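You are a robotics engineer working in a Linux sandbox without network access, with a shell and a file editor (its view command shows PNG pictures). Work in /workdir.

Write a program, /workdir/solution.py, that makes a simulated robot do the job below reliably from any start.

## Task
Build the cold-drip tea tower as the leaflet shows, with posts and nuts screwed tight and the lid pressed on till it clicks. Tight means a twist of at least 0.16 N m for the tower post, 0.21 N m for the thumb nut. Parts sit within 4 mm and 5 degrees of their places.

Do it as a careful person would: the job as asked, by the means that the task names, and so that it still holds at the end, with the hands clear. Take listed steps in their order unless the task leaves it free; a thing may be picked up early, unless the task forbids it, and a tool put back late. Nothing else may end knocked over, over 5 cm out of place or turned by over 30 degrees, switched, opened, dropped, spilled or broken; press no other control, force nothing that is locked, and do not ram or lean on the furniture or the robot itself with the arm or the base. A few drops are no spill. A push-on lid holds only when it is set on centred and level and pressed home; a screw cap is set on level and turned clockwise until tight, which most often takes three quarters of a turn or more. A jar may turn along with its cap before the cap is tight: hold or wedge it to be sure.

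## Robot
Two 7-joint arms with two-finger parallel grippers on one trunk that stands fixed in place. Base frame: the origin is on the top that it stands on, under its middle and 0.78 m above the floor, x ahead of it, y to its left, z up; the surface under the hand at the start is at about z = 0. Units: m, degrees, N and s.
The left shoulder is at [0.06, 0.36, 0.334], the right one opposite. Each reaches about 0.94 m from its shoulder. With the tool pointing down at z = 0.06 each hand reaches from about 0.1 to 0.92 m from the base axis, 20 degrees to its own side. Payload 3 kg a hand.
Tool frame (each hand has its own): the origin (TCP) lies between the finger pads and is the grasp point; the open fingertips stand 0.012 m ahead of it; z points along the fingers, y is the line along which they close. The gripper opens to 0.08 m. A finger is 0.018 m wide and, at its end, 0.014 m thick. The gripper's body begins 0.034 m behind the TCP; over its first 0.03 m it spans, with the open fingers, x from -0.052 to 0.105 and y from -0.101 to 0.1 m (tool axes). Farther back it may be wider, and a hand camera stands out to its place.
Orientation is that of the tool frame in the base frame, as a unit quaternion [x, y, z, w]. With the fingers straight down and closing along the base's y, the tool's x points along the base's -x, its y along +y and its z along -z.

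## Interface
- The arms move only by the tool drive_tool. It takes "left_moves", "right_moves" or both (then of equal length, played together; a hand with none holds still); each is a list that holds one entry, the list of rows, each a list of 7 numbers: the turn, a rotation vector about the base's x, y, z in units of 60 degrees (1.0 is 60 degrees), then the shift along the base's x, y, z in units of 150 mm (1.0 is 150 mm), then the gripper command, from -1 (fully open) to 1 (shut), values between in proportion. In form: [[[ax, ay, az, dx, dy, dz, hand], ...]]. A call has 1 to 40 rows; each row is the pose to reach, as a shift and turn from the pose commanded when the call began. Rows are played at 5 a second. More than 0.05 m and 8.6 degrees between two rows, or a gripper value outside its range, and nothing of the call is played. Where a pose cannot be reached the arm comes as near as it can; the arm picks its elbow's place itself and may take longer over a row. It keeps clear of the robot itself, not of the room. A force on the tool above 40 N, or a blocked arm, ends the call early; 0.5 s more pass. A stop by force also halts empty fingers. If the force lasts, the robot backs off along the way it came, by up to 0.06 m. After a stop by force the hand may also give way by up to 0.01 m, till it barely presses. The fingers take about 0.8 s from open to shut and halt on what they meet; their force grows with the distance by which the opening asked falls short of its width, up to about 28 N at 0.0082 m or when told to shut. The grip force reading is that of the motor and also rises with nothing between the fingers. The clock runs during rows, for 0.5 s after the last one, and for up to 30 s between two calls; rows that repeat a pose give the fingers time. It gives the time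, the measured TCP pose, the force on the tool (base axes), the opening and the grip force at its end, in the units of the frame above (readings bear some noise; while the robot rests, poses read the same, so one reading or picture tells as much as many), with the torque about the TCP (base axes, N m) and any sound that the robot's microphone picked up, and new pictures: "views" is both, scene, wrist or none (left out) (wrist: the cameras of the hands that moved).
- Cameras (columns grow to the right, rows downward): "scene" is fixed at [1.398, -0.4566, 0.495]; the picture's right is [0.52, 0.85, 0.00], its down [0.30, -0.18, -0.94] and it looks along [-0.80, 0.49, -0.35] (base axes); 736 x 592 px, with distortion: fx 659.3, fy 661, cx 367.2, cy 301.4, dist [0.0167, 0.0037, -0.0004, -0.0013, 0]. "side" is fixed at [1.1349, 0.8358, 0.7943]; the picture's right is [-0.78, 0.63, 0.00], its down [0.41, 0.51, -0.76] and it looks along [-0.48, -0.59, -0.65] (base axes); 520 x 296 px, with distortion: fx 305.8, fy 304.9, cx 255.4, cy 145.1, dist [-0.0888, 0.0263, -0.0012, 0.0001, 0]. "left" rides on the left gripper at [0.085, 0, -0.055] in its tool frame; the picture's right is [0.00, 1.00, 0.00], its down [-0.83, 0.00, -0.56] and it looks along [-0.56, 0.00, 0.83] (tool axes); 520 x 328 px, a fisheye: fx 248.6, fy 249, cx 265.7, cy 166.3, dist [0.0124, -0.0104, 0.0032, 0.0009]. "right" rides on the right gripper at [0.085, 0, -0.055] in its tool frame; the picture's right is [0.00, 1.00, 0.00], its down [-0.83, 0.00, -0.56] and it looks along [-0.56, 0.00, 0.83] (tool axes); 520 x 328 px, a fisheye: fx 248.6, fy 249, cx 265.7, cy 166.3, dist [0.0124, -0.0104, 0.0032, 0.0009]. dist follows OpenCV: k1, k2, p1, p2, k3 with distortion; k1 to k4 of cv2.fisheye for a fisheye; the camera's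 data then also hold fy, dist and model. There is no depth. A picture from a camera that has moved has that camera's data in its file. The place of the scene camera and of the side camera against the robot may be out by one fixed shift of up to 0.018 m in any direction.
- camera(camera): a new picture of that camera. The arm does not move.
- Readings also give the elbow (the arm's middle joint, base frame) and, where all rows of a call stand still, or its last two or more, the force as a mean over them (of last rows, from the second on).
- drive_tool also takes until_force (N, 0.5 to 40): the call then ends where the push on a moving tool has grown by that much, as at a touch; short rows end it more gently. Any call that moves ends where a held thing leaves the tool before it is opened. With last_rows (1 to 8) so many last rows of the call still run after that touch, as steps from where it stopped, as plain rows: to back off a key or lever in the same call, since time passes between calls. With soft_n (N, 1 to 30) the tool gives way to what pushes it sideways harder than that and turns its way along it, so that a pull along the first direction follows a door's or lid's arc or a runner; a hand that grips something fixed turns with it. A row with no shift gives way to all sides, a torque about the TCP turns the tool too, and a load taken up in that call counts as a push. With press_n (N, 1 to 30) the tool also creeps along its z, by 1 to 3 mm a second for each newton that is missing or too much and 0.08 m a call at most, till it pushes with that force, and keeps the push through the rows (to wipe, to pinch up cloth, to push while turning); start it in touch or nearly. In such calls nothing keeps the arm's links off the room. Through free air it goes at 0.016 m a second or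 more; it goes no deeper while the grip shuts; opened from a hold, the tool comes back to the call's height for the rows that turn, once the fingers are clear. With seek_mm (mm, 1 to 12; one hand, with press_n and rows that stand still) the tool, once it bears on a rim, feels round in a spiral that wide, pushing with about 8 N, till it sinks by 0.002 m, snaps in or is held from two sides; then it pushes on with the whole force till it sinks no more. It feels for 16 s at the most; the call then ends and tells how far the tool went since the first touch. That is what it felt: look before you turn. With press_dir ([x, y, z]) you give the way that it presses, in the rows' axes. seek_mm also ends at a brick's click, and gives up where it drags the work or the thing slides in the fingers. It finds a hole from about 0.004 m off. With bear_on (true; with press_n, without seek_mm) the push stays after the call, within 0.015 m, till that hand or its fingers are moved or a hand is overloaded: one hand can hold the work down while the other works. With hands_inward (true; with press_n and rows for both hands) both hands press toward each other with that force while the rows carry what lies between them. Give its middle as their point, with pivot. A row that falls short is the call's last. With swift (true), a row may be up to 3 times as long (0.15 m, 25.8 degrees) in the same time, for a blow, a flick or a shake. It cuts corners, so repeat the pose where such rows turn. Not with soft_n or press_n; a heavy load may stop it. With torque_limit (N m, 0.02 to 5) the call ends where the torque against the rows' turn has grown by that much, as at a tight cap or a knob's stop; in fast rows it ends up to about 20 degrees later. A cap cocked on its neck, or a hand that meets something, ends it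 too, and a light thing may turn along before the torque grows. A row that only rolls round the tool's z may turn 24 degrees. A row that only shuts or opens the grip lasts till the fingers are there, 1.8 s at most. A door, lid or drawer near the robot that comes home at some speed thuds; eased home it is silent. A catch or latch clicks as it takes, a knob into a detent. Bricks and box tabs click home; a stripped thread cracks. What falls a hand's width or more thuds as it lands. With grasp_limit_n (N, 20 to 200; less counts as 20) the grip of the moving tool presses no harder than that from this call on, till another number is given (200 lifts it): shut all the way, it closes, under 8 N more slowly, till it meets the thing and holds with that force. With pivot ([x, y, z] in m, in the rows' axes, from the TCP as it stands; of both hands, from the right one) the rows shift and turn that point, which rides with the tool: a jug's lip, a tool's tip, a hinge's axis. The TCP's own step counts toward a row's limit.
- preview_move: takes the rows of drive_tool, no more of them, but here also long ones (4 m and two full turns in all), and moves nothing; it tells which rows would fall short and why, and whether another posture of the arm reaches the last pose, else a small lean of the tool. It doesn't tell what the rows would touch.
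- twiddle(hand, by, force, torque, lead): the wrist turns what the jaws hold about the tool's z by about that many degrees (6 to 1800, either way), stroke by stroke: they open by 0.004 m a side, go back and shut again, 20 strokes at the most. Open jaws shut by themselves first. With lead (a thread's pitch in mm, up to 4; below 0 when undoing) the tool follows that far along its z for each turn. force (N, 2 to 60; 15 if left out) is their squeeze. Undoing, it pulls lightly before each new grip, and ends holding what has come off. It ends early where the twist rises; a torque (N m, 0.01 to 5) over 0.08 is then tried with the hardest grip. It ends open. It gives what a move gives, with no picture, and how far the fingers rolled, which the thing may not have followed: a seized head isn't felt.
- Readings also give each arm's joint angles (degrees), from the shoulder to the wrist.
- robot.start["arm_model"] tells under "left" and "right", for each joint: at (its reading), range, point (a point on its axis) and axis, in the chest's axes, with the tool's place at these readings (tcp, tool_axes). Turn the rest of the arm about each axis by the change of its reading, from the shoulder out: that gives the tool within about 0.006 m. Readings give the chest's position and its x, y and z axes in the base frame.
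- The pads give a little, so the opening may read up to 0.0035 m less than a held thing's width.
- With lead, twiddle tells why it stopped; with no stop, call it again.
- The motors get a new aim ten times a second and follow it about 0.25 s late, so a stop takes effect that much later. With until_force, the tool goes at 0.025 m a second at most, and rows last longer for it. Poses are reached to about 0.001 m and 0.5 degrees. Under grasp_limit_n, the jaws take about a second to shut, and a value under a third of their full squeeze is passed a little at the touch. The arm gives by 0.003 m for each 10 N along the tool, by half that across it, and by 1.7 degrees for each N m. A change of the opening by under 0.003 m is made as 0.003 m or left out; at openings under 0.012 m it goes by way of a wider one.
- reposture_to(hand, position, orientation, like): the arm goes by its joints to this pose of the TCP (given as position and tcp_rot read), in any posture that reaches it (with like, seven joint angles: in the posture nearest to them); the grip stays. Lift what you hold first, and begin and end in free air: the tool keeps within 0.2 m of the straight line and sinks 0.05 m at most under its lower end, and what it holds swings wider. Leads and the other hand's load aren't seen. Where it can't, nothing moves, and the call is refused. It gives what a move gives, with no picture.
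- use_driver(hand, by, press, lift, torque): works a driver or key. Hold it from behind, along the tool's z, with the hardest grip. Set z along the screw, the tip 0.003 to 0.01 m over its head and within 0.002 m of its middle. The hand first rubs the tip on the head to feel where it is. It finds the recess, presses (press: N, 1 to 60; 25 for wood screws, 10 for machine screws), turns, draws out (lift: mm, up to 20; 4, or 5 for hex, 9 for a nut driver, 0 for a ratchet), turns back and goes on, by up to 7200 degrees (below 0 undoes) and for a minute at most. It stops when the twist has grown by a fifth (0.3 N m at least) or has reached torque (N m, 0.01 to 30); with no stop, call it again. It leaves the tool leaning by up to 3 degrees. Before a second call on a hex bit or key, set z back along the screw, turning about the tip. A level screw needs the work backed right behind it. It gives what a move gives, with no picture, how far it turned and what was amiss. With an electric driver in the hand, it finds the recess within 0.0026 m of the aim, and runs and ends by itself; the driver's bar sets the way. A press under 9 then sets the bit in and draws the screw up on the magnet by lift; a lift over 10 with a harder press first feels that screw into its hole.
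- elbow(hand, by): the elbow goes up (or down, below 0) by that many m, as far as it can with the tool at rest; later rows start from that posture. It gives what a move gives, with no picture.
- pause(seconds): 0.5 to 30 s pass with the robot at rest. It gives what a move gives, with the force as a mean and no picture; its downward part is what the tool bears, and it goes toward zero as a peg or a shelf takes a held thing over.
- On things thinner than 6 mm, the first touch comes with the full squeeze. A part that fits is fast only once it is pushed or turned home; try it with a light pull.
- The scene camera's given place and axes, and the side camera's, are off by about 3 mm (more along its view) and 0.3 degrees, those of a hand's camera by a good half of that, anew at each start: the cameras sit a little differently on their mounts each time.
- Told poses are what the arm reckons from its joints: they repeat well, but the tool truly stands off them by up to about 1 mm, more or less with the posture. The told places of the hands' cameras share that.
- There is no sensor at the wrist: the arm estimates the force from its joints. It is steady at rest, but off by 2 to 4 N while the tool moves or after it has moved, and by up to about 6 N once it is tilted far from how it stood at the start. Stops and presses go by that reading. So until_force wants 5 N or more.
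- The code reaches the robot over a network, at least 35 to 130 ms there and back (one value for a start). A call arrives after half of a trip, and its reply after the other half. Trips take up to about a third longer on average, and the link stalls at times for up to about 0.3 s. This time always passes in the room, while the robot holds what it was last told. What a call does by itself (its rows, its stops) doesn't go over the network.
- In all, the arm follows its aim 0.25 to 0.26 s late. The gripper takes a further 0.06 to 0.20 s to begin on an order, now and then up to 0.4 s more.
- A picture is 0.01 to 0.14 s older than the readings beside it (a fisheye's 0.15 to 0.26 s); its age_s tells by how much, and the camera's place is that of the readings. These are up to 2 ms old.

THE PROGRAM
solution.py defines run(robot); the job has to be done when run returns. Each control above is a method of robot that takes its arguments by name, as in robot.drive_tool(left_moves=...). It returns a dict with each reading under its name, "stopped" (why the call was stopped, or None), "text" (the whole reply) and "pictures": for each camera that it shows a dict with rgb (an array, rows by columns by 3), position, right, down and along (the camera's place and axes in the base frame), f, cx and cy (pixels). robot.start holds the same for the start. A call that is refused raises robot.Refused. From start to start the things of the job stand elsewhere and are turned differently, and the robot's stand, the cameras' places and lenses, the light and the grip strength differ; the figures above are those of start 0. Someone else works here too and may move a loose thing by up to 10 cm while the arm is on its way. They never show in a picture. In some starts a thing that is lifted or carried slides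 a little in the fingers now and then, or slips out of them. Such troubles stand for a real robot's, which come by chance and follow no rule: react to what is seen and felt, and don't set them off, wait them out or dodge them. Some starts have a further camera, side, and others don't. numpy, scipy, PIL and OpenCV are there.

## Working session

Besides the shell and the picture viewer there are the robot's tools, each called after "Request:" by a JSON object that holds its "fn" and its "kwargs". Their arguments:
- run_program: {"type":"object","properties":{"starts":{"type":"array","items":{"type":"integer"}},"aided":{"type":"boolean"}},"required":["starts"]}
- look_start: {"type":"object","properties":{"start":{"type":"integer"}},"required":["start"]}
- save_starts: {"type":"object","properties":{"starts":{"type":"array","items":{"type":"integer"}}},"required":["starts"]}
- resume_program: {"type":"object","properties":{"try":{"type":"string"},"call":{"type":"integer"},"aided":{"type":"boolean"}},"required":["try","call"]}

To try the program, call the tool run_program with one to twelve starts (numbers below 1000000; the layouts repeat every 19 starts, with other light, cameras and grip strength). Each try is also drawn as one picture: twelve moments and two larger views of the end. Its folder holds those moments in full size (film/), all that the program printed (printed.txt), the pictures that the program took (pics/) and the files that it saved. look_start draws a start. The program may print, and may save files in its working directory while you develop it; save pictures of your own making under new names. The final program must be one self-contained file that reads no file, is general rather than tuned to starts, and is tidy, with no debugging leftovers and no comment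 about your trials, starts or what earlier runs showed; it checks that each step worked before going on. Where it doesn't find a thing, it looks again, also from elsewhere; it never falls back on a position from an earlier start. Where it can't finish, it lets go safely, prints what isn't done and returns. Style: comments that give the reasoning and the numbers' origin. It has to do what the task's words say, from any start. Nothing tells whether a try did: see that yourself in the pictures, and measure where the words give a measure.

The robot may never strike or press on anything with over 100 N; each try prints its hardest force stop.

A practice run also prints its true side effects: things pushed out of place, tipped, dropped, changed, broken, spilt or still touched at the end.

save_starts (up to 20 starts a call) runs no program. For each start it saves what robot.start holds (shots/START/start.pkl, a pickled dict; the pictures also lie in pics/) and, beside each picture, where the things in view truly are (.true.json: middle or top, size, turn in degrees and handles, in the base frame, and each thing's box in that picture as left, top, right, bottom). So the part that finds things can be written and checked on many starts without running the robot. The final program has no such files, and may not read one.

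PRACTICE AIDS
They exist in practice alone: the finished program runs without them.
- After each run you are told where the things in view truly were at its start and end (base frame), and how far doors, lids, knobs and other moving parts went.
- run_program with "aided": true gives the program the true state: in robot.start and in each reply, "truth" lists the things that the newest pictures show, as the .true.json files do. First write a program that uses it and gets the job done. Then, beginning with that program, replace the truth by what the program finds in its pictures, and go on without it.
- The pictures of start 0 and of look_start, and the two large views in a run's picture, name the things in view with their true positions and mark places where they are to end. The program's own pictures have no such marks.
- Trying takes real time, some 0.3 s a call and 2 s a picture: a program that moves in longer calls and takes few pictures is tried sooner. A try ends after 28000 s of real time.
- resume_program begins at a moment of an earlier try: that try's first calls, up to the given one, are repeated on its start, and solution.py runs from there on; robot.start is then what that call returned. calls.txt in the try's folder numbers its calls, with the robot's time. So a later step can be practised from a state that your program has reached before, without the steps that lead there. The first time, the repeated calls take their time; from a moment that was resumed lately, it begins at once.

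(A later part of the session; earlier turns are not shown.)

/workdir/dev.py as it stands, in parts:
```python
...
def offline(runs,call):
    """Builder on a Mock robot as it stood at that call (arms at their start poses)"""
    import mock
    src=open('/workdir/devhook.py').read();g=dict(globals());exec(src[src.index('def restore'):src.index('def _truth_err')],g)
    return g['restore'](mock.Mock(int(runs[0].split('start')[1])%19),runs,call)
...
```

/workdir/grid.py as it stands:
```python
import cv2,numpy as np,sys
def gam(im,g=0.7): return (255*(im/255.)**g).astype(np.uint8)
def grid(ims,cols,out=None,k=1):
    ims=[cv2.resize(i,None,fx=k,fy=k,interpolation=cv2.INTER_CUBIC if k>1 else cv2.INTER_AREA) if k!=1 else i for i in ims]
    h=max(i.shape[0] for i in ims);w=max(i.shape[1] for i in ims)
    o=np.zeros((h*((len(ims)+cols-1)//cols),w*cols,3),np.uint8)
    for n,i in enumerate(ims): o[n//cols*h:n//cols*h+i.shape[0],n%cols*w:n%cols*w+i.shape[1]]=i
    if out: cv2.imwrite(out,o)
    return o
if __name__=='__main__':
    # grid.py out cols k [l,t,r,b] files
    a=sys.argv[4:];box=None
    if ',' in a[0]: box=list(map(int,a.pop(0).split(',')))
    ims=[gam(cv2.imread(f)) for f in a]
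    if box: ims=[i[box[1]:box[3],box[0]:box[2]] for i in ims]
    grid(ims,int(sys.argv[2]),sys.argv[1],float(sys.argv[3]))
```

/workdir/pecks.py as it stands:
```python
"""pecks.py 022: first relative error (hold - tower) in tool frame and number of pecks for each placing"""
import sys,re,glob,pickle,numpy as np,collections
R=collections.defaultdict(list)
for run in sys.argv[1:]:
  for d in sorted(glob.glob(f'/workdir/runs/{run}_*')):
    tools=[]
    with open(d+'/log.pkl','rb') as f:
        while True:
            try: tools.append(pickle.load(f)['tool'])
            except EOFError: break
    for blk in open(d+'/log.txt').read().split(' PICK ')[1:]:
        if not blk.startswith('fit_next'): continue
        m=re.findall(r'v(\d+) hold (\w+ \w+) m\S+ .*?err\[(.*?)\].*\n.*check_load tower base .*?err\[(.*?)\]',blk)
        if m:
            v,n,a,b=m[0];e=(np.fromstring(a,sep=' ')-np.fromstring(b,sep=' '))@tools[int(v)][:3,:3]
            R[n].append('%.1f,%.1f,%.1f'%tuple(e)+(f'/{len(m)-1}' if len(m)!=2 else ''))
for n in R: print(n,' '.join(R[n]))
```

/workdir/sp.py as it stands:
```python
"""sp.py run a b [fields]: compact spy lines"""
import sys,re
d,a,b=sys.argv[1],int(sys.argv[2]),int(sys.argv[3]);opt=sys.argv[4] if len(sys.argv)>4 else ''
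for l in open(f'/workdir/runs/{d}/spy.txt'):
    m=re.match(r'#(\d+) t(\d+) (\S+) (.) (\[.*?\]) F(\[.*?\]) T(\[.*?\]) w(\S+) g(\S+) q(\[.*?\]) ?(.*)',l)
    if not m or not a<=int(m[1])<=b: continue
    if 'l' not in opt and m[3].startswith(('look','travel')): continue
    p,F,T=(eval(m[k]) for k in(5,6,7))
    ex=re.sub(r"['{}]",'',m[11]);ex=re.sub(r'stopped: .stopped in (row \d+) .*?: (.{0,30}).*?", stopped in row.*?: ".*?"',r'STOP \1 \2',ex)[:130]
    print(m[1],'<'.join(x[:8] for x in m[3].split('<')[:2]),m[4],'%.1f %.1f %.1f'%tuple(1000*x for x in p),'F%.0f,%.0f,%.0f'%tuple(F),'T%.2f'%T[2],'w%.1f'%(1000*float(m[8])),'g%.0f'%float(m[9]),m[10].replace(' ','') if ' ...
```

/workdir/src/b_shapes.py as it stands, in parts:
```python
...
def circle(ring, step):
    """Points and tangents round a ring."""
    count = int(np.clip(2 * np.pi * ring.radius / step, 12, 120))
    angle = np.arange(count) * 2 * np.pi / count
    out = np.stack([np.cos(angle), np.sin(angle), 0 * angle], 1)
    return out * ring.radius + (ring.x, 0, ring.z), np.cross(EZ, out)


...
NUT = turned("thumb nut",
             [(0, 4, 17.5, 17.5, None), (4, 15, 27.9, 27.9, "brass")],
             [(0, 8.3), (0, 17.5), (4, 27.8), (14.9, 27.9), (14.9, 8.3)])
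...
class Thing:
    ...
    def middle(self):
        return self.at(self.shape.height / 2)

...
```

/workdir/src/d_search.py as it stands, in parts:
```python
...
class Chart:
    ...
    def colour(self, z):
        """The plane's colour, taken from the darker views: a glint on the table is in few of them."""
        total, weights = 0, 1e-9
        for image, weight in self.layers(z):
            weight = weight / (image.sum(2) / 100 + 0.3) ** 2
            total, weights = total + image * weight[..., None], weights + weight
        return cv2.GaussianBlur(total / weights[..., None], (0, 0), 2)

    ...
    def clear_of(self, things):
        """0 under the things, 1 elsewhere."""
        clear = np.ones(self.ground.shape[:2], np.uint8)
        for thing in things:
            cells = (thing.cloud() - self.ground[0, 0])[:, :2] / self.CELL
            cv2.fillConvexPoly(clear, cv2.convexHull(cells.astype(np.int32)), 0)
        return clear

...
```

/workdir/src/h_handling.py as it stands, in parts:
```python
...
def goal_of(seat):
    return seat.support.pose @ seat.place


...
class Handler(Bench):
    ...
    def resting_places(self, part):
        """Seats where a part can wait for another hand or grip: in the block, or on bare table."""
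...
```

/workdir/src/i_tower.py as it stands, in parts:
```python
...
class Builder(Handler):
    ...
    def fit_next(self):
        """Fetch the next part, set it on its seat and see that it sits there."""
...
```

```bash
cd /workdir && cat > brief.sh <<'E'
#!/bin/bash
# brief.sh 026: setbacks, examines, odd picks of each try
for d in runs/$1_*; do echo "== $d"; grep -v '^  #' $d/log.txt | grep -v ' survey \|PICK fit_next.*pitch0\|is built' | sed 's/ err\[.*//' | cut -c1-${2:-130}; grep heard $d/spy.txt | sed "s/^\(\S*\) \S* \([^ ]*\) .*'heard': '\([a-z ,]*\)'.*/\1 \2 \3/"; done
E
chmod +x brief.sh; ./brief.sh 026; python pecks.py 026
```

```text
== runs/026_start39
#59 EXAMINE water tank [ 0.574 -0.074  0.029] T93 m0.37 -> T90 m0.56 (T36 m0.15)
#59 PICK relay thumb nut [0.626 0.035 0.008] right pitch0 h15 cost2.9
Setback: the dark shelf has slipped out of the left hand.
#490 EXAMINE dark shelf [0.547 0.47  0.014] T5 m0.81 -> T5 m0.80 (T5 m0.80)
Setback: the thumb nut has slipped out of the right hand.
#563 EXAMINE thumb nut [0.406 0.015 0.007] T0 m0.57 -> T179 m0.71 (T6 m0.61)
#573 EXAMINE water tank [ 0.575 -0.074  0.028] T91 m0.40 -> T90 m0.62 (T17 m0.17)
#573 PICK relay thumb nut [0.405 0.016 0.007] right pitch180 h1 cost3.0
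#842 PICK fit_next water tank [ 0.574 -0.074  0.028] right pitch50 h96 cost5.6
#450 take_posture<travel<carry_to<set_down thud
#904 press_home<fasten<build<run snap
== runs/026_start40
#51 PICK relay filter stone [ 0.675 -0.169  0.018] right pitch30 h36 cost5.0
#107 PICK relay thumb nut [0.704 0.363 0.008] left pitch0 h15 cost3.8
#129 PICK relay thumb nut [0.764 0.222 0.008] left pitch0 h15 cost3.0
Setback: the steel funnel has slipped out of the left hand.
#429 EXAMINE steel funnel [ 0.649 -0.536  0.013] T0 m0.28 -> T50 m0.16 (T3 m0.11)
#440 EXAMINE steel funnel [0.649 0.2   0.074] T9 m0.76 -> T1 m0.83 (T150 m0.54)
#467 PICK fit_next leaf chamber [ 0.692 -0.253  0.037] right pitch20 h64 cost3.4
Setback: the filter stone cannot be set down as it sits in the fingers.
#551 PICK relay thumb nut [0.52  0.219 0.008] left pitch0 h15 cost4.4
#601 PICK fit_next drip spreader [ 0.787 -0.184  0.01 ] right pitch15 h20 cost2.3
#387 move<carry_to<set_down<fit_next thud
#916 press_home<fasten<build<run snap
== runs/026_start41
#53 PICK relay tower post [ 0.621 -0.349  0.115] right pitch0 h193 cost3.0
#75 PICK relay steel funnel [0.797 0.049 0.014] left pitch15 h28 cost2.1
#97 PICK relay thumb nut [0.724 0.218 0.008] left pitch15 h17 cost3.1
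#117 PICK relay tank lid [ 0.819 -0.087  0.016] right pitch15 h32 cost7.3
#760 press_home<fasten<build<run snap
== runs/026_start43
#50 PICK relay tower post [ 0.549 -0.282  0.114] right pitch0 h193 cost3.3
#71 PICK relay thumb nut [0.592 0.286 0.007] left pitch0 h15 cost2.9
#92 PICK relay thumb nut [0.798 0.31  0.007] left pitch0 h15 cost2.4
#112 PICK relay tank lid [ 0.768 -0.229  0.015] right pitch15 h32 cost3.7
#441 PICK fit_next drip spreader [0.784 0.102 0.009] left pitch15 h20 cost3.4
#752 press_home<fasten<build<run snap
== runs/026_start47
#679 set_fingers<let_go<fit_next<build snap
== runs/026_start51
#50 PICK relay tower post [ 0.64  -0.192  0.114] right pitch0 h193 cost2.9
#71 PICK relay tea carafe [0.789 0.02  0.032] left pitch20 h52 cost2.7
#93 PICK relay steel funnel [ 0.761 -0.09   0.014] left pitch15 h28 cost4.9
#372 PICK fit_next leaf chamber [ 0.609 -0.294  0.036] right pitch20 h64 cost4.8
Setback: no hand can get the filter stone to its place.
#426 PICK relay filter stone [ 0.733 -0.212  0.018] right pitch15 h36 cost1.6
#449 PICK relay thumb nut [0.778 0.134 0.008] left pitch15 h17 cost4.8
#472 PICK relay tank lid [ 0.811 -0.207  0.015] right pitch0 h29 cost2.4
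Setback: no hand can get the thumb nut to its place.
#708 EXAMINE thumb nut [0.636 0.104 0.007] T0 m0.43 -> T1 m0.56 (T178 m0.46)
Setback: no hand can get the thumb nut to its place.
Setback: the left arm cannot be sent aside.
Setback: the left hand did not get where it was sent: None.
Not done: fit the thumb nut, fit the water tank, fit the tank lid.
== runs/026_start55
#60 EXAMINE water tank [ 0.679 -0.081  0.028] T85 m0.38 -> T90 m0.69 (T55 m0.14)
#60 PICK relay tea carafe [0.744 0.175 0.031] left pitch0 h58 cost0.4
#80 PICK relay filter stone [0.749 0.028 0.018] right pitch15 h36 cost2.3
#677 PICK fit_next water tank [ 0.681 -0.082  0.028] right pitch65 h96 cost9.4
#737 press_home<fasten<build<run snap
== runs/026_start56
#60 EXAMINE water tank [ 0.64  -0.222  0.03 ] T89 m0.59 -> T90 m0.74 (T55 m0.18)
#60 PICK relay thumb nut [0.745 0.105 0.007] left pitch0 h15 cost5.5
#81 PICK relay thumb nut [0.747 0.038 0.008] left pitch0 h15 cost3.8
#690 PICK fit_next water tank [ 0.639 -0.221  0.03 ] right pitch50 h96 cost5.8
#746 press_home<fasten<build<run snap
tower post 0.0,-0.3,-0.6 1.7,-0.3,-2.5/6 1.1,0.1,-1.3 -1.0,0.9,1.4 -0.3,-0.0,-1.1 -1.0,-0.1,1.4 0.3,0.3,0.4 -1.6,0.5,0.7 -0.9,-0.2,-0.4 -0.6,0.5,-0.6 -0.7,0.1,0.4 -0.6,0.2,-0.6 1.4,0.2,-0.6 -0.3,-0.3,0.1 0.1,-0.2,-1.2 0.1,-0.1,-1.0
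tea carafe -0.5,-0.7,0.2 -0.1,-0.3,0.2 -0.2,0.7,-0.6 -0.0,0.1,-0.2 -0.8,0.7,-0.6 0.0,0.0,-0.1 -0.1,0.3,0.5 -1.3,-0.1,-0.3
steel funnel 0.5,-0.2,-0.6 0.9,0.0,-0.2 0.9,-0.1,-0.1 1.0,0.2,-0.5 1.2,-0.4,-0.0 0.9,-0.6,-0.3 -0.2,0.7,-0.6
pale shelf 0.3,-0.3,0.2 -0.2,-0.1,-0.5 -0.2,0.6,-0.2 -0.3,0.7,0.7 -0.2,-0.2,1.1 0.3,0.1,0.3 -0.7,-0.2,0.8 0.6,-0.7,0.1
leaf chamber -0.3,0.3,-0.6 0.3,0.2,-0.4 0.5,-0.4,-0.4 0.3,0.6,0.3 0.5,0.4,-0.3 0.9,-0.2,-1.0 0.4,-0.1,-0.8 0.3,1.3,-1.2
filter stone -0.5,0.8,1.6 -0.4,0.2,1.0 -1.2,-0.3,0.9 -0.1,-0.5,0.9 -0.0,-0.3,0.6 0.4,0.3,0.6 -0.3,-0.4,0.6 0.2,-0.3,0.8 -1.2,0.5,0.8
drip spreader 0.6,0.3,-0.0 0.5,0.5,-0.5 1.0,0.4,-0.7 -0.1,0.0,-1.0 0.3,0.9,-0.4 1.0,-0.2,1.0 0.7,-0.6,-1.3 -0.8,0.2,-1.4
dark shelf -0.2,-1.1,0.4 -0.9,-0.1,1.3 -1.6,0.6,0.1 -1.1,0.0,1.6 0.3,-0.4,0.4 -0.3,0.1,0.2 -1.0,-0.7,0.3 0.0,-0.3,-0.2
thumb nut 1.1,0.6,-0.4/5 0.2,0.7,-0.1 0.2,0.9,-0.5 -0.4,-0.3,-0.5 -0.7,-0.4,0.1 0.1,0.9,0.2 0.7,0.2,0.3 0.1,-0.1,-0.7 0.9,-0.1,-0.5 0.5,-0.2,-0.9 0.3,0.7,-0.1 1.5,0.6,-0.0 0.8,0.2,0.6 -1.0,0.5,-0.3 -0.1,0.1,-0.5
tank lid -0.7,0.6,0.2/3 -0.1,0.3,-0.5 0.2,0.2,0.4 0.4,-0.3,0.2 1.1,0.8,-0.5/2 0.4,0.8,-0.5 -0.4,0.2,-0.4
water tank 0.4,0.3,0.2 0.8,0.3,-0.4 0.7,0.1,-1.2 0.4,0.8,-1.4
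```

```bash
cd /workdir && grep survey runs/026_start51/log.txt | cut -c1-230; python sp.py 026_start51 696 714 q | cut -c1-150; cat > t5.py <<'E'
from dev import *
b=offline(['026_start51'],118);c=b.chart
im=gam(c.colour(0).clip(0,255))[...,::-1].copy();free=c.bare*c.table*c.clear_of(b.loose+b.tower)
im2=im.copy();im2[free==0]=im2[free==0]*.5+np.array([120,0,0])
nut=[t for t in b.loose if t.shape is NUT][0]
for r in b.resting_places(nut): cv2.circle(im2,tuple(((goal_of(r)[:2,3]-c.ground[0,0,:2])/c.CELL).astype(int).tolist()),3,(0,255,0),-1)
cv2.imwrite('v/a.png',np.vstack([np.rot90(im)[:,::-1],np.rot90(im2)[:,::-1]]))
for t in b.loose+b.tower: print(t.name,t.middle.round(2)[:2],end='; ')
E
python t5.py
```

```text
#50 survey base 77; leafl 64 T60; teapo 0; sprea 93; shelf 84 T8; shelf 84 T14; funne 79; bowl 78; chamb 78; lid 77; caraf 77; bowl 77; stone 77; block 76; bowl 74; nut 65; nut 58; tank 56; post 55; post 53; beake 31
#426 survey base 72; leafl 59 T60; teapo 0; sprea 94; block 89; shelf 83 T14; bowl 78; bowl 78; stone 77; lid 76; bowl 72; nut 68; tank 62; nut 44; beake 38
#708 survey base 73; leafl 58 T60; teapo 0; block 80; lid 79; bowl 76; bowl 76; bowl 73; tank 47; beake 29; nut 56 T1
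696 take_pos<travel l 467.7 170.8 389.5 F2,-1,-1 T0.24 w69.5 g0 [24,-30,0,146,2,44,-187] 
698 take_pos<travel l 518.8 458.8 389.1 F2,0,-2 T0.10 w69.5 g0 [14,-28,-26,142,-12,44,-184] 
700 take_pos<travel l 727.0 320.5 329.2 F0,0,-2 T0.19 w69.5 g0 [-49,21,55,108,-12,42,-201] 
702 take_pos<travel l 596.3 104.2 324.8 F3,1,0 T0.19 w69.5 g0 [1,1,26,124,-15,38,38] 
704 take_pos<travel l 641.7 163.4 274.3 F2,-1,0 T0.23 w69.5 g0 [41,17,-25,105,9,62,68] 
705 take_pos<travel l 635.9 93.9 413.8 F1,-0,0 T0.22 w69.5 g0 [81,32,-74,87,31,84,96] 
707 take_pos<travel l 723.3 104.5 240.2 F1,0,1 T0.23 w69.5 g0 [20,53,-2,49,8,97,-162] 
709 set_fing<let_go l 723.2 104.4 240.2 F1,0,1 T0.22 w79.6 g0 [20,53,-2,49,8,97,-162] 
710 move<let_go l 724.2 104.8 300.1 F1,1,0 T0.25 w79.6 g0 [19,58,-1,31,8,110,-160] 
711 set_fing<let_go l 723.3 104.4 299.8 F1,1,1 T0.26 w79.6 g0 [19,58,-1,31,8,110,-160] 
712 move<let_go l 721.9 104.4 303.9 F-0,1,1 T0.10 w79.6 g0 [19,57,-1,32,8,110,-160] left hand out of reach, approached as far as the arm can: row 1 (r
713 set_fing<let_go l 721.9 104.5 303.7 F-0,1,1 T0.10 w79.6 g0 [19,57,-1,32,8,110,-160] 
714 move<let_go l 721.2 105.2 309.4 F1,2,1 T0.09 w79.6 g0 [19,58,-1,30,8,111,-160] left hand out of reach, approached as far as the arm can: row 1 (ro
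leaflet [ 0.4  -0.21]; teapot [0.39 0.28]; tea bowl [0.3  0.55]; tea bowl [0.44 0.64]; parts block [ 0.64 -0.08]; tea bowl [0.48 0.49]; steel beaker [0.32 0.06]; tower post [ 0.64 -0.14]; tower post [0.52 0.02]; tea carafe [0.44 0.14]; steel funnel [0.52 0.34]; pale shelf [0.7  0.56]; leaf chamber [ 0.61 -0.29]; filter stone [ 0.73 -0.21]; drip spreader [0.52 0.11]; dark shelf [0.59 0.51]; thumb nut [0.78 0.13]; thumb nut [0.64 0.1 ]; water tank [0.64 0.02]; tank lid [ 0.81 -0.21]; tower base [0.66 0.25]; 
```

```bash
cd /workdir && wc -l src/*.py && cat t5.py
```

```text
   101 src/a_head.py
   241 src/b_shapes.py
   262 src/c_vision.py
   260 src/d_search.py
   102 src/e_reach.py
   202 src/f_arm.py
   194 src/g_bench.py
   338 src/h_handling.py
   270 src/i_tower.py
  1970 total
from dev import *
b=offline(['026_start51'],118);c=b.chart
im=gam(c.colour(0).clip(0,255))[...,::-1].copy();free=c.bare*c.table*c.clear_of(b.loose+b.tower)
im2=im.copy();im2[free==0]=im2[free==0]*.5+np.array([120,0,0])
nut=[t for t in b.loose if t.shape is NUT][0]
for r in b.resting_places(nut): cv2.circle(im2,tuple(((goal_of(r)[:2,3]-c.ground[0,0,:2])/c.CELL).astype(int).tolist()),3,(0,255,0),-1)
cv2.imwrite('v/a.png',np.vstack([np.rot90(im)[:,::-1],np.rot90(im2)[:,::-1]]))
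for t in b.loose+b.tower: print(t.name,t.middle.round(2)[:2],end='; ')
```

```bash
cd /workdir && cat src/h_handling.py
```

```text
# ---------------------------------------------------------------- picking up and setting down

Grip = namedtuple("Grip", "width gape pose fits")   # pose: of the tool, in the part's frame
Plan = namedtuple("Plan", "cost arm grip stance")


def grips(width, height, pitches, fits=True, x=0, spare=9):
    """Grips (sizes in mm) with the tool pitched either way; those that fit may go onto the tower."""
    return [Grip(width / 1000, (width + 2 * spare) / 1000, tool_pose((x / 1000, 0, height / 1000), 0, signed), fits)
            for pitch in pitches for signed in sorted({pitch, -pitch}, reverse=True)]


def shelf_grips(x):
    """The more a shelf leans, the higher and closer the lower finger must stay to clear the table."""
    depths = ((15, 9), (17.5, 5.5), (19.5, 4))
    return ([grip for height, spare in depths for grip in grips(58, height, [0], True, x, spare)]
            + [grip for height, spare in depths[1:] for grip in grips(58, height, [0, 20, 40], False, 0, spare)])


# The fingertips stand 12 mm past the grip's height. Pitched grips reach farther, and they
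# set a toppled vessel upright. The pale shelf is held off its middle, which lets a post rise
# into the gap between the hand's body and its camera.
GRIPS = {
    POST: grips(14, 193, [0]) + grips(14, 183, [30], False) + grips(22.5, 80, [60, 75, 90], False),
    CARAFE: grips(55, 42, [0]) + grips(55, 52, [20]) + grips(55, 58, [0, 35]) + grips(55, 54, [60], False),
    FUNNEL: grips(57, 28, [0, 15, 30, 45]),
    PALE_SHELF: shelf_grips(x=-41),
    CHAMBER: grips(52, 56, [0, 20]) + grips(52, 64, [0, 20, 35, 50, 65]) + grips(52, 50, [80, 90, 100]),
    STONE: grips(11.5, 42, [0]) + grips(11.5, 36, [15, 30, 45], False),
    SPREADER: grips(54, 20, [0, 15, 30, 45]),
    DARK_SHELF: shelf_grips(x=0),
    NUT: grips(28, 15, [0]) + grips(28, 17, [15, 30, 45], False) + grips(28, 15, [60], False),
    TANK: grips(58, 84, [0]) + grips(58, 96, [20, 35, 50, 65]) + grips(58, 65, [90]) + grips(58, 45, [90]),
    LID: grips(17.5, 29, [0]) + grips(17.5, 32, [15, 30, 45], False),
}

# Grips from below or from the side, for a part that has turned over: the other hand takes it by its top.
CATCHES = {
    POST: grips(22.5, 80, [90, 120]),
    CARAFE: grips(55, 10, [180, 160, 130]),
    FUNNEL: grips(57, 12.5, [180, 160]) + grips(57, 21, [140]),
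    CHAMBER: grips(52, 30, [180, 150, 120]),
    STONE: grips(42, 3, [170, 145, 120]),
    SPREADER: grips(54, 4, [180, 160]) + grips(54, 12, [140]),
    NUT: grips(28, 1, [180, 160]) + grips(28, 0, [140]),
    TANK: grips(58, 31, [180, 150]) + grips(58, 45, [120, 90]),
    LID: grips(58, 9, [180, 160, 140, 120]),
}
MEETING = (0.48, 0.0, 0.47)     # midway between the arms, and a hand's half width above the finished tower

# Where a part goes: its foot's place on its support; how far above that it may first touch;
# how far above it the part still stands when the hand lets go; and whether it then slides home.
Seat = namedtuple("Seat", "support place entry proud slides", defaults=(0.0, False))

TOUCH = 6           # the least push that stands out from the force estimate's error of up to 4 N
# Spots to try, spread like a sunflower's seeds, two to the square mm: a nut's hole catches within 0.7 mm only.
PECKS = [0.0004 * np.sqrt(k) * apply(turn(137.5 * k * EZ), EX) for k in range(48)]
THREADED, LEAD = (POST, NUT), 0.00125     # both threads are M8
FIRST_STROKE = 160      # enough for a thread to catch, so that the part stands by itself


def stroke(point, angle, step=23):
    """The motions of a clockwise stroke about the upright axis through a point, sinking with the thread.

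    A row that only rolls the tool may turn by up to 24 degrees.
    """
    return [shift(z=-LEAD * done / 360) @ turn(-done * EZ, point) for done in spaced(0, angle, step)[1:]]


def upright(tool):
    """Whether a hand leans so little that its camera shows what lies below the fingers."""
    return tilt_of(tool) > 140


def cost_of(plan):
    return plan.cost if plan else np.inf


def goal_of(seat):
    return seat.support.pose @ seat.place


def onto(part, goal):
    """The least motion that takes a part to a goal, given that it looks the same turned."""
    if part.shape.is_round:
        return shift(*(goal - part.pose)[:3, 3]) @ turn(swing(part.pose[:3, 2], goal[:3, 2]), part.pose[:3, 3])
    return max(goal @ spins(part.shape) @ inverse(part.pose), key=np.trace)


class Handler(Bench):
    """A bench whose arms carry parts from place to place."""

    def __init__(self, robot):
        super().__init__(robot)
        self.blocked = []       # grasps on the way to which the hand met something unseen
        self.creep = []         # shifts that the tower may yet make, for plans made in advance

    def landing(self, arm, shape, hold, seat, obstacles, opening):
        """The stance in which a part held so is let go on its seat."""
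        tools = shift(z=seat.proud) @ goal_of(seat) @ spins(shape) @ inverse(hold)
        threaded = seat.proud and shape in THREADED
        return arm.stance(tools, obstacles, opening, max(seat.entry - seat.proud + 0.035, 0.06),
                          stroke(goal_of(seat)[:3, 3], FIRST_STROKE) if threaded else ())

    def grasps(self, part, grip):
        """The tool's poses for a grip, but for those with one finger above the other, which would roll the part."""
        tools = part.pose @ spins(part.shape) @ grip.pose
        tools = tools[np.abs(tools[:, 2, 1]) < 0.4]
        for tried in self.blocked:
            same_place = np.linalg.norm(tools[:, :3, 3] - tried[:3, 3], axis=1) < 0.002
            tools = tools[~(same_place & (np.abs(tools[:, :3, 1] @ tried[:3, 1]) > 0.8))]
        return tools

    def plan(self, part, seat, fitting):
        """The cheapest hand and grip that take a part to a seat in one go, or None."""
        crept = [thing.moved(motion) for thing, motion in product(self.tower, self.creep)]
        around, others = Obstacles([*self.loose, *self.tower, *crept, part]), self.obstacles(without=[part])
        best = None
        for grip, arm in product(GRIPS[part.shape], self.arms):
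            if grip.fits or not fitting:
                budget = cost_of(best) - 0.7    # the earlier grips are the surer ones
                pick = arm.stance(self.grasps(part, grip), around, grip.gape)
                if pick and pick.cost < budget:
                    land = self.landing(arm, part.shape, inverse(grip.pose), seat, others, grip.width + 0.01)
                    if land and pick.cost + land.cost < budget:
                        best = Plan(pick.cost + land.cost, arm, grip, pick)
        return best

    def resting_places(self, part):
        """Seats where a part can wait for another hand or grip: in the block, or on bare table."""
        others = [thing for thing in self.loose + self.tower if thing is not part]
        for block in (thing for thing in others if thing.shape is BLOCK):
            for place in BLOCK_SEATS.get(part.shape, ()):
                there = Thing(part.shape, block.pose @ place)
                if not any(overlap(there, thing) for thing in others if thing is not block):
                    yield Seat(block, place, BLOCK_TOP - place[2, 3])
        if part.shape not in VESSELS:       # they don't stand on their nozzles
            chart = self.chart
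            room = cv2.distanceTransform(chart.bare * chart.table * chart.clear_of(others), cv2.DIST_L2, 3)
            spots = chart.ground[::20, ::20][room[::20, ::20] * chart.CELL > part.shape.radius + 0.03]
            reaches = np.array([np.linalg.norm(spots - arm.linkage.shoulder, axis=1) for arm in self.arms])
            strain = np.abs(reaches - np.clip(reaches, 0.6, 0.75)).sum(0)       # neither folded nor stretched
            for spot in spots[np.argsort(strain + np.linalg.norm(spots - part.middle, axis=1) / 4)[:30]]:
                yield Seat(Thing(None, shift(*spot)), turn(heading(part.pose[:3, 0]) * EZ), 0.003)

    def relay(self, part, future, seat):
        """Bring a part to a place from where a hand can fit it when the bench has become future."""
        rests = []
        for rest in self.resting_places(part):
            if future.plan(Thing(part.shape, goal_of(rest)), seat, fitting=True):
                rests.append(rest)
                if plan := self.plan(part, rest, fitting=False):
                    self.pick(part, plan)
                    return self.leave(plan.arm, rest)
        top, others = GRIPS[part.shape][0], self.obstacles(without=[part])
        for grip, (giver, taker) in product(CATCHES.get(part.shape, ()), permutations(self.arms)):
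            pick = giver.stance(self.grasps(part, grip), self.obstacles(), grip.gape)
            for rest in rests if pick and self.meeting(giver, taker, part.shape, inverse(grip.pose), grip, top) else ():
                taker.source = self.landing(taker, part.shape, inverse(top.pose), rest, others, top.gape)
                if taker.source:
                    self.pick(part, Plan(pick.cost, giver, grip, pick))
                    self.hand_over(giver, taker, grip, top)
                    return self.leave(taker, rest)

    def meeting(self, giver, taker, shape, hold, given, taken):
        """The stances in which the hands face each other with a part between them, or None."""
        facing = shift(*MEETING) @ turn(swing(EZ, EY * giver.linkage.shoulder[1])) @ inverse(taken.pose)
        offer = giver.stance(facing @ spins(shape) @ inverse(hold), self.obstacles(without=[giver.load]),
                             given.gape, approach=0)
        if not offer:
            return None
        hand = Thing(Shape("hand", boxes=hand_boxes(given.width) + hand_boxes(given.gape)), offer.tool)
        tools = facing @ spins(shape) @ taken.pose
        room = Obstacles([hand]).hand_gaps(tools, taken.width).min(1)      # most where the jaws are crossed
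        ready = taker.stance(tools[room > max(0.9 * room.max(), 0.002)] @ shift(z=-0.1),
                             self.obstacles(without=[giver.load]), taken.gape, 0, [shift(*0.1 * tools[0, :3, 2])])
        return ready and (offer, ready, hand)

    def hand_over(self, giver, taker, given, taken):
        """Pass the load from one hand's grip to the other's, and draw the hands apart whatever happens."""
        part, meeting = giver.load, self.meeting(giver, taker, giver.load.shape, giver.hold, given, taken)
        if not meeting:
            raise Failed(f"the {part.name} cannot be handed over as it sits in the fingers")
        offer, ready, hand = meeting
        giver.travel(offer, self.obstacles(without=[part]))
        self.parked.discard(taker)
        taker.set_fingers(taken.gape)
        taker.travel(ready, Obstacles([*self.loose, *self.tower, hand]))
        self.measure_hold(giver, giver.look())
        grasp = max(part.pose @ spins(part.shape) @ taken.pose, key=lambda tool: np.trace(inverse(tool) @ taker.tool))
        try:
            taker.move(grasp @ shift(z=-0.07))
            if not taker.lower(grasp):
                raise Failed(f"the hands met each other over the {part.name}")
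            taker.grip(taken.width)
            giver.load, taker.load, taker.hold = None, part, inverse(taker.tool) @ part.pose
        finally:
            for arm in sorted(self.arms, key=lambda arm: bool(arm.load)):
                if not arm.load:
                    arm.set_fingers(min(arm.opening + 0.016, WIDE_OPEN))
                arm.drive(arm.way(arm.tool @ shift(z=-0.1), speed=0.06))
        self.use(taker)
        self.measure_hold(taker, taker.look())

    def pick(self, part, plan):
        """Grip and lift a part. It is looked at twice on the way down, since it may have been moved."""
        arm = plan.arm
        self.use(arm)
        arm.travel(plan.stance, self.obstacles(), 0.08)
        grasp = inverse(part.pose) @ plan.stance.tool
        just_over = max(part.cloud()[:, 2].max() + 0.018 - plan.stance.tool[2, 3], 0.02)
        views = []
        for rise in (0.08, min(just_over, 0.06)):
            arm.move(shift(z=rise) @ part.pose @ grasp, opening=plan.grip.gape)
            views.append(arm.look())
            self.locate([part], views, freedom(part))
        arm.move(shift(z=rise) @ part.pose @ grasp)
        if not arm.lower(part.pose @ grasp):
            self.blocked.append(part.pose @ grasp)
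            raise Failed(f"the {arm.side} hand met something beside the {part.name}")
        arm.grip(plan.grip.width)
        off_centre = apply(inverse(arm.tool), apply(part.pose, grasp[:3, 3]))[1]
        arm.load, arm.hold = part, shift(y=-off_centre) @ inverse(arm.tool) @ part.pose
        arm.source = Stance(0, arm.tool, arm.joints)
        arm.move(shift(z=0.06) @ arm.tool, speed=0.06)
        self.measure_hold(arm, arm.look())

    def measure_hold(self, arm, view):
        """See how the load sits: between flat pads it can slide, and pivot about the line that joins them."""
        part, (x, y, z, tcp) = arm.load, arm.tool[:3].T
        screens = self.screens(part)
        modes = np.kron(np.eye(2), arm.tool[:3, :3]) * (0.002, 0.001, 0.002, 0.3, 2, 0.3)
        slips = lattice(spaced(-0.018, 0.018, 0.0015), spaced(-0.012, 0.036, 0.0015)) @ (x, z)
        tried = [part.moved(turn(pivot * y, tcp)) for pivot in (*range(-7, 8), *range(-100, 101, 4))]
        tried.sort(key=lambda thing: -slide([thing], [view], slips, screens))
        tried = [copy(part)] + tried[:3]
        for thing in tried:
            fit([thing], [view], modes, screens, (4, 3, 2, 1.5), tcp)
            judge(thing, [view], screens)

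        def merit(thing):   # most often nothing has slipped, and a rim next to the part can look like it pivoted
            pivot = np.linalg.norm(turn_between(part.pose, thing.pose))
            return thing.match + 0.03 * (thing is tried[0]) - min(pivot / 150, 0.15)

        best = max(tried, key=merit)
        if best.match < SEEN:
            raise Failed(f"the {part.name} is not seen in the fingers")
        part.pose, part.match, arm.hold = best.pose, best.match, inverse(arm.tool) @ best.pose

    def check_load(self, arm, seat, views=()):
        """Measure the load and its support in one picture, so that the camera's own error drops out."""
        view = arm.look()
        self.measure_hold(arm, view)
        if upright(arm.tool) and seat.support in self.tower:
            self.locate_tower([*views, view])
        elif upright(arm.tool) and seat.support in self.loose:
            with suppress(Failed):      # from close by, the ends of the block may be out of the picture
                self.locate([seat.support], [view], STANDING)

    def set_down(self, arm, seat):
        """Bring the load onto a seat, planning anew when it turns in the fingers on the way."""
        for _ in range(2):
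            with suppress(Turned):
                return self.carry_to(arm, seat)
        return self.carry_to(arm, seat)

    def carry_to(self, arm, seat):
        """Carry the load to a seat and lower it there by touch.

        Where it catches, it is lifted and tried beside: sliding it about would drag the light base along.
        """
        part, obstacles = arm.load, self.obstacles(without=[arm.load])
        leeway = shift(z=0.002)     # a plan that only just cleared must not fail on the measurement's noise
        stance = self.landing(arm, part.shape, leeway @ arm.hold, seat, obstacles, arm.opening + 0.01)
        if not stance:
            raise Failed(f"the {part.name} cannot be set down as it sits in the fingers")
        arm.travel(stance, obstacles, seat.entry - seat.proud + 0.03)

        def over(height, aside=np.zeros(3)):
            tool = shift(*aside) @ onto(part, shift(z=height) @ goal_of(seat)) @ arm.tool
            if np.linalg.norm(swing(tool[:3, 2], stance.tool[:3, 2])) > 5:      # the stance no longer vouches for it
                raise Turned(f"the {part.name} has turned in the fingers")
            return tool

        self.measure_hold(arm, arm.look())
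        views = []
        if part.shape in SHELVES:       # a shelf hides the tower from straight above
            for side in (-0.09, 0.09):
                arm.drive(arm.way(over(seat.entry + 0.035), over(seat.entry + 0.035, side * arm.tool[:3, 1])))
                views.append(arm.look())
        arm.move(over(seat.entry + 0.03), over(seat.entry + 0.012))
        self.check_load(arm, seat, views)
        near = 0.0037 if part.shape in THREADED else 0.0028     # about half of what a miss leaves it too high
        for aside in PECKS:
            arm.move(over(seat.entry + 0.006), over(seat.entry + 0.003, aside), speed=0.05)
            overshoot = 0 if seat.slides else 0.003
            arm.drive(arm.way(over(seat.proud - overshoot, aside), speed=0.012), until_force=TOUCH)
            self.check_load(arm, seat, views)
            high = part.pose[2, 3] - goal_of(seat)[2, 3] - seat.proud
            if high < near and tilt_of(part.pose) < 4:
                return
            arm.move(shift(z=max(seat.entry - seat.proud - high, 0) + 0.006) @ arm.tool, speed=0.05)
        raise Failed(f"the {part.name} does not go into its place")

    def let_go(self, arm):
        arm.load = None
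        arm.set_fingers(min(arm.opening + 0.012, WIDE_OPEN))
        arm.move(shift(z=0.06) @ arm.tool, speed=0.1)

    def leave(self, arm, rest):
        part = arm.load
        self.set_down(arm, rest)
        self.let_go(arm)
        part.pose = onto(part, goal_of(rest)) @ part.pose

    def put_aside(self, arm):
        """Stand the load on a free place; failing that, lower it by touch where it was taken from."""
        self.use(arm)
        try:
            self.measure_hold(arm, arm.look())
            obstacles = self.obstacles(without=[arm.load])
            for rest in self.resting_places(arm.load):
                if self.landing(arm, arm.load.shape, arm.hold, rest, obstacles, arm.opening + 0.01):
                    return self.leave(arm, rest)
        except Failed as trouble:
            print(f"While putting a part aside, {trouble}.")
        if arm.load:
            arm.travel(arm.source, self.obstacles(without=[arm.load]), 0.06)
            arm.lower(arm.source.tool)
        return self.let_go(arm)

    def free_hands(self):
        """After a failure: draw back from the work, and get rid of what is still held."""
        for arm in sorted(self.arms, key=lambda arm: bool(arm.load)):
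            if arm.load:
                self.put_aside(arm)
            elif arm not in self.parked:
                self.let_go(arm)
```

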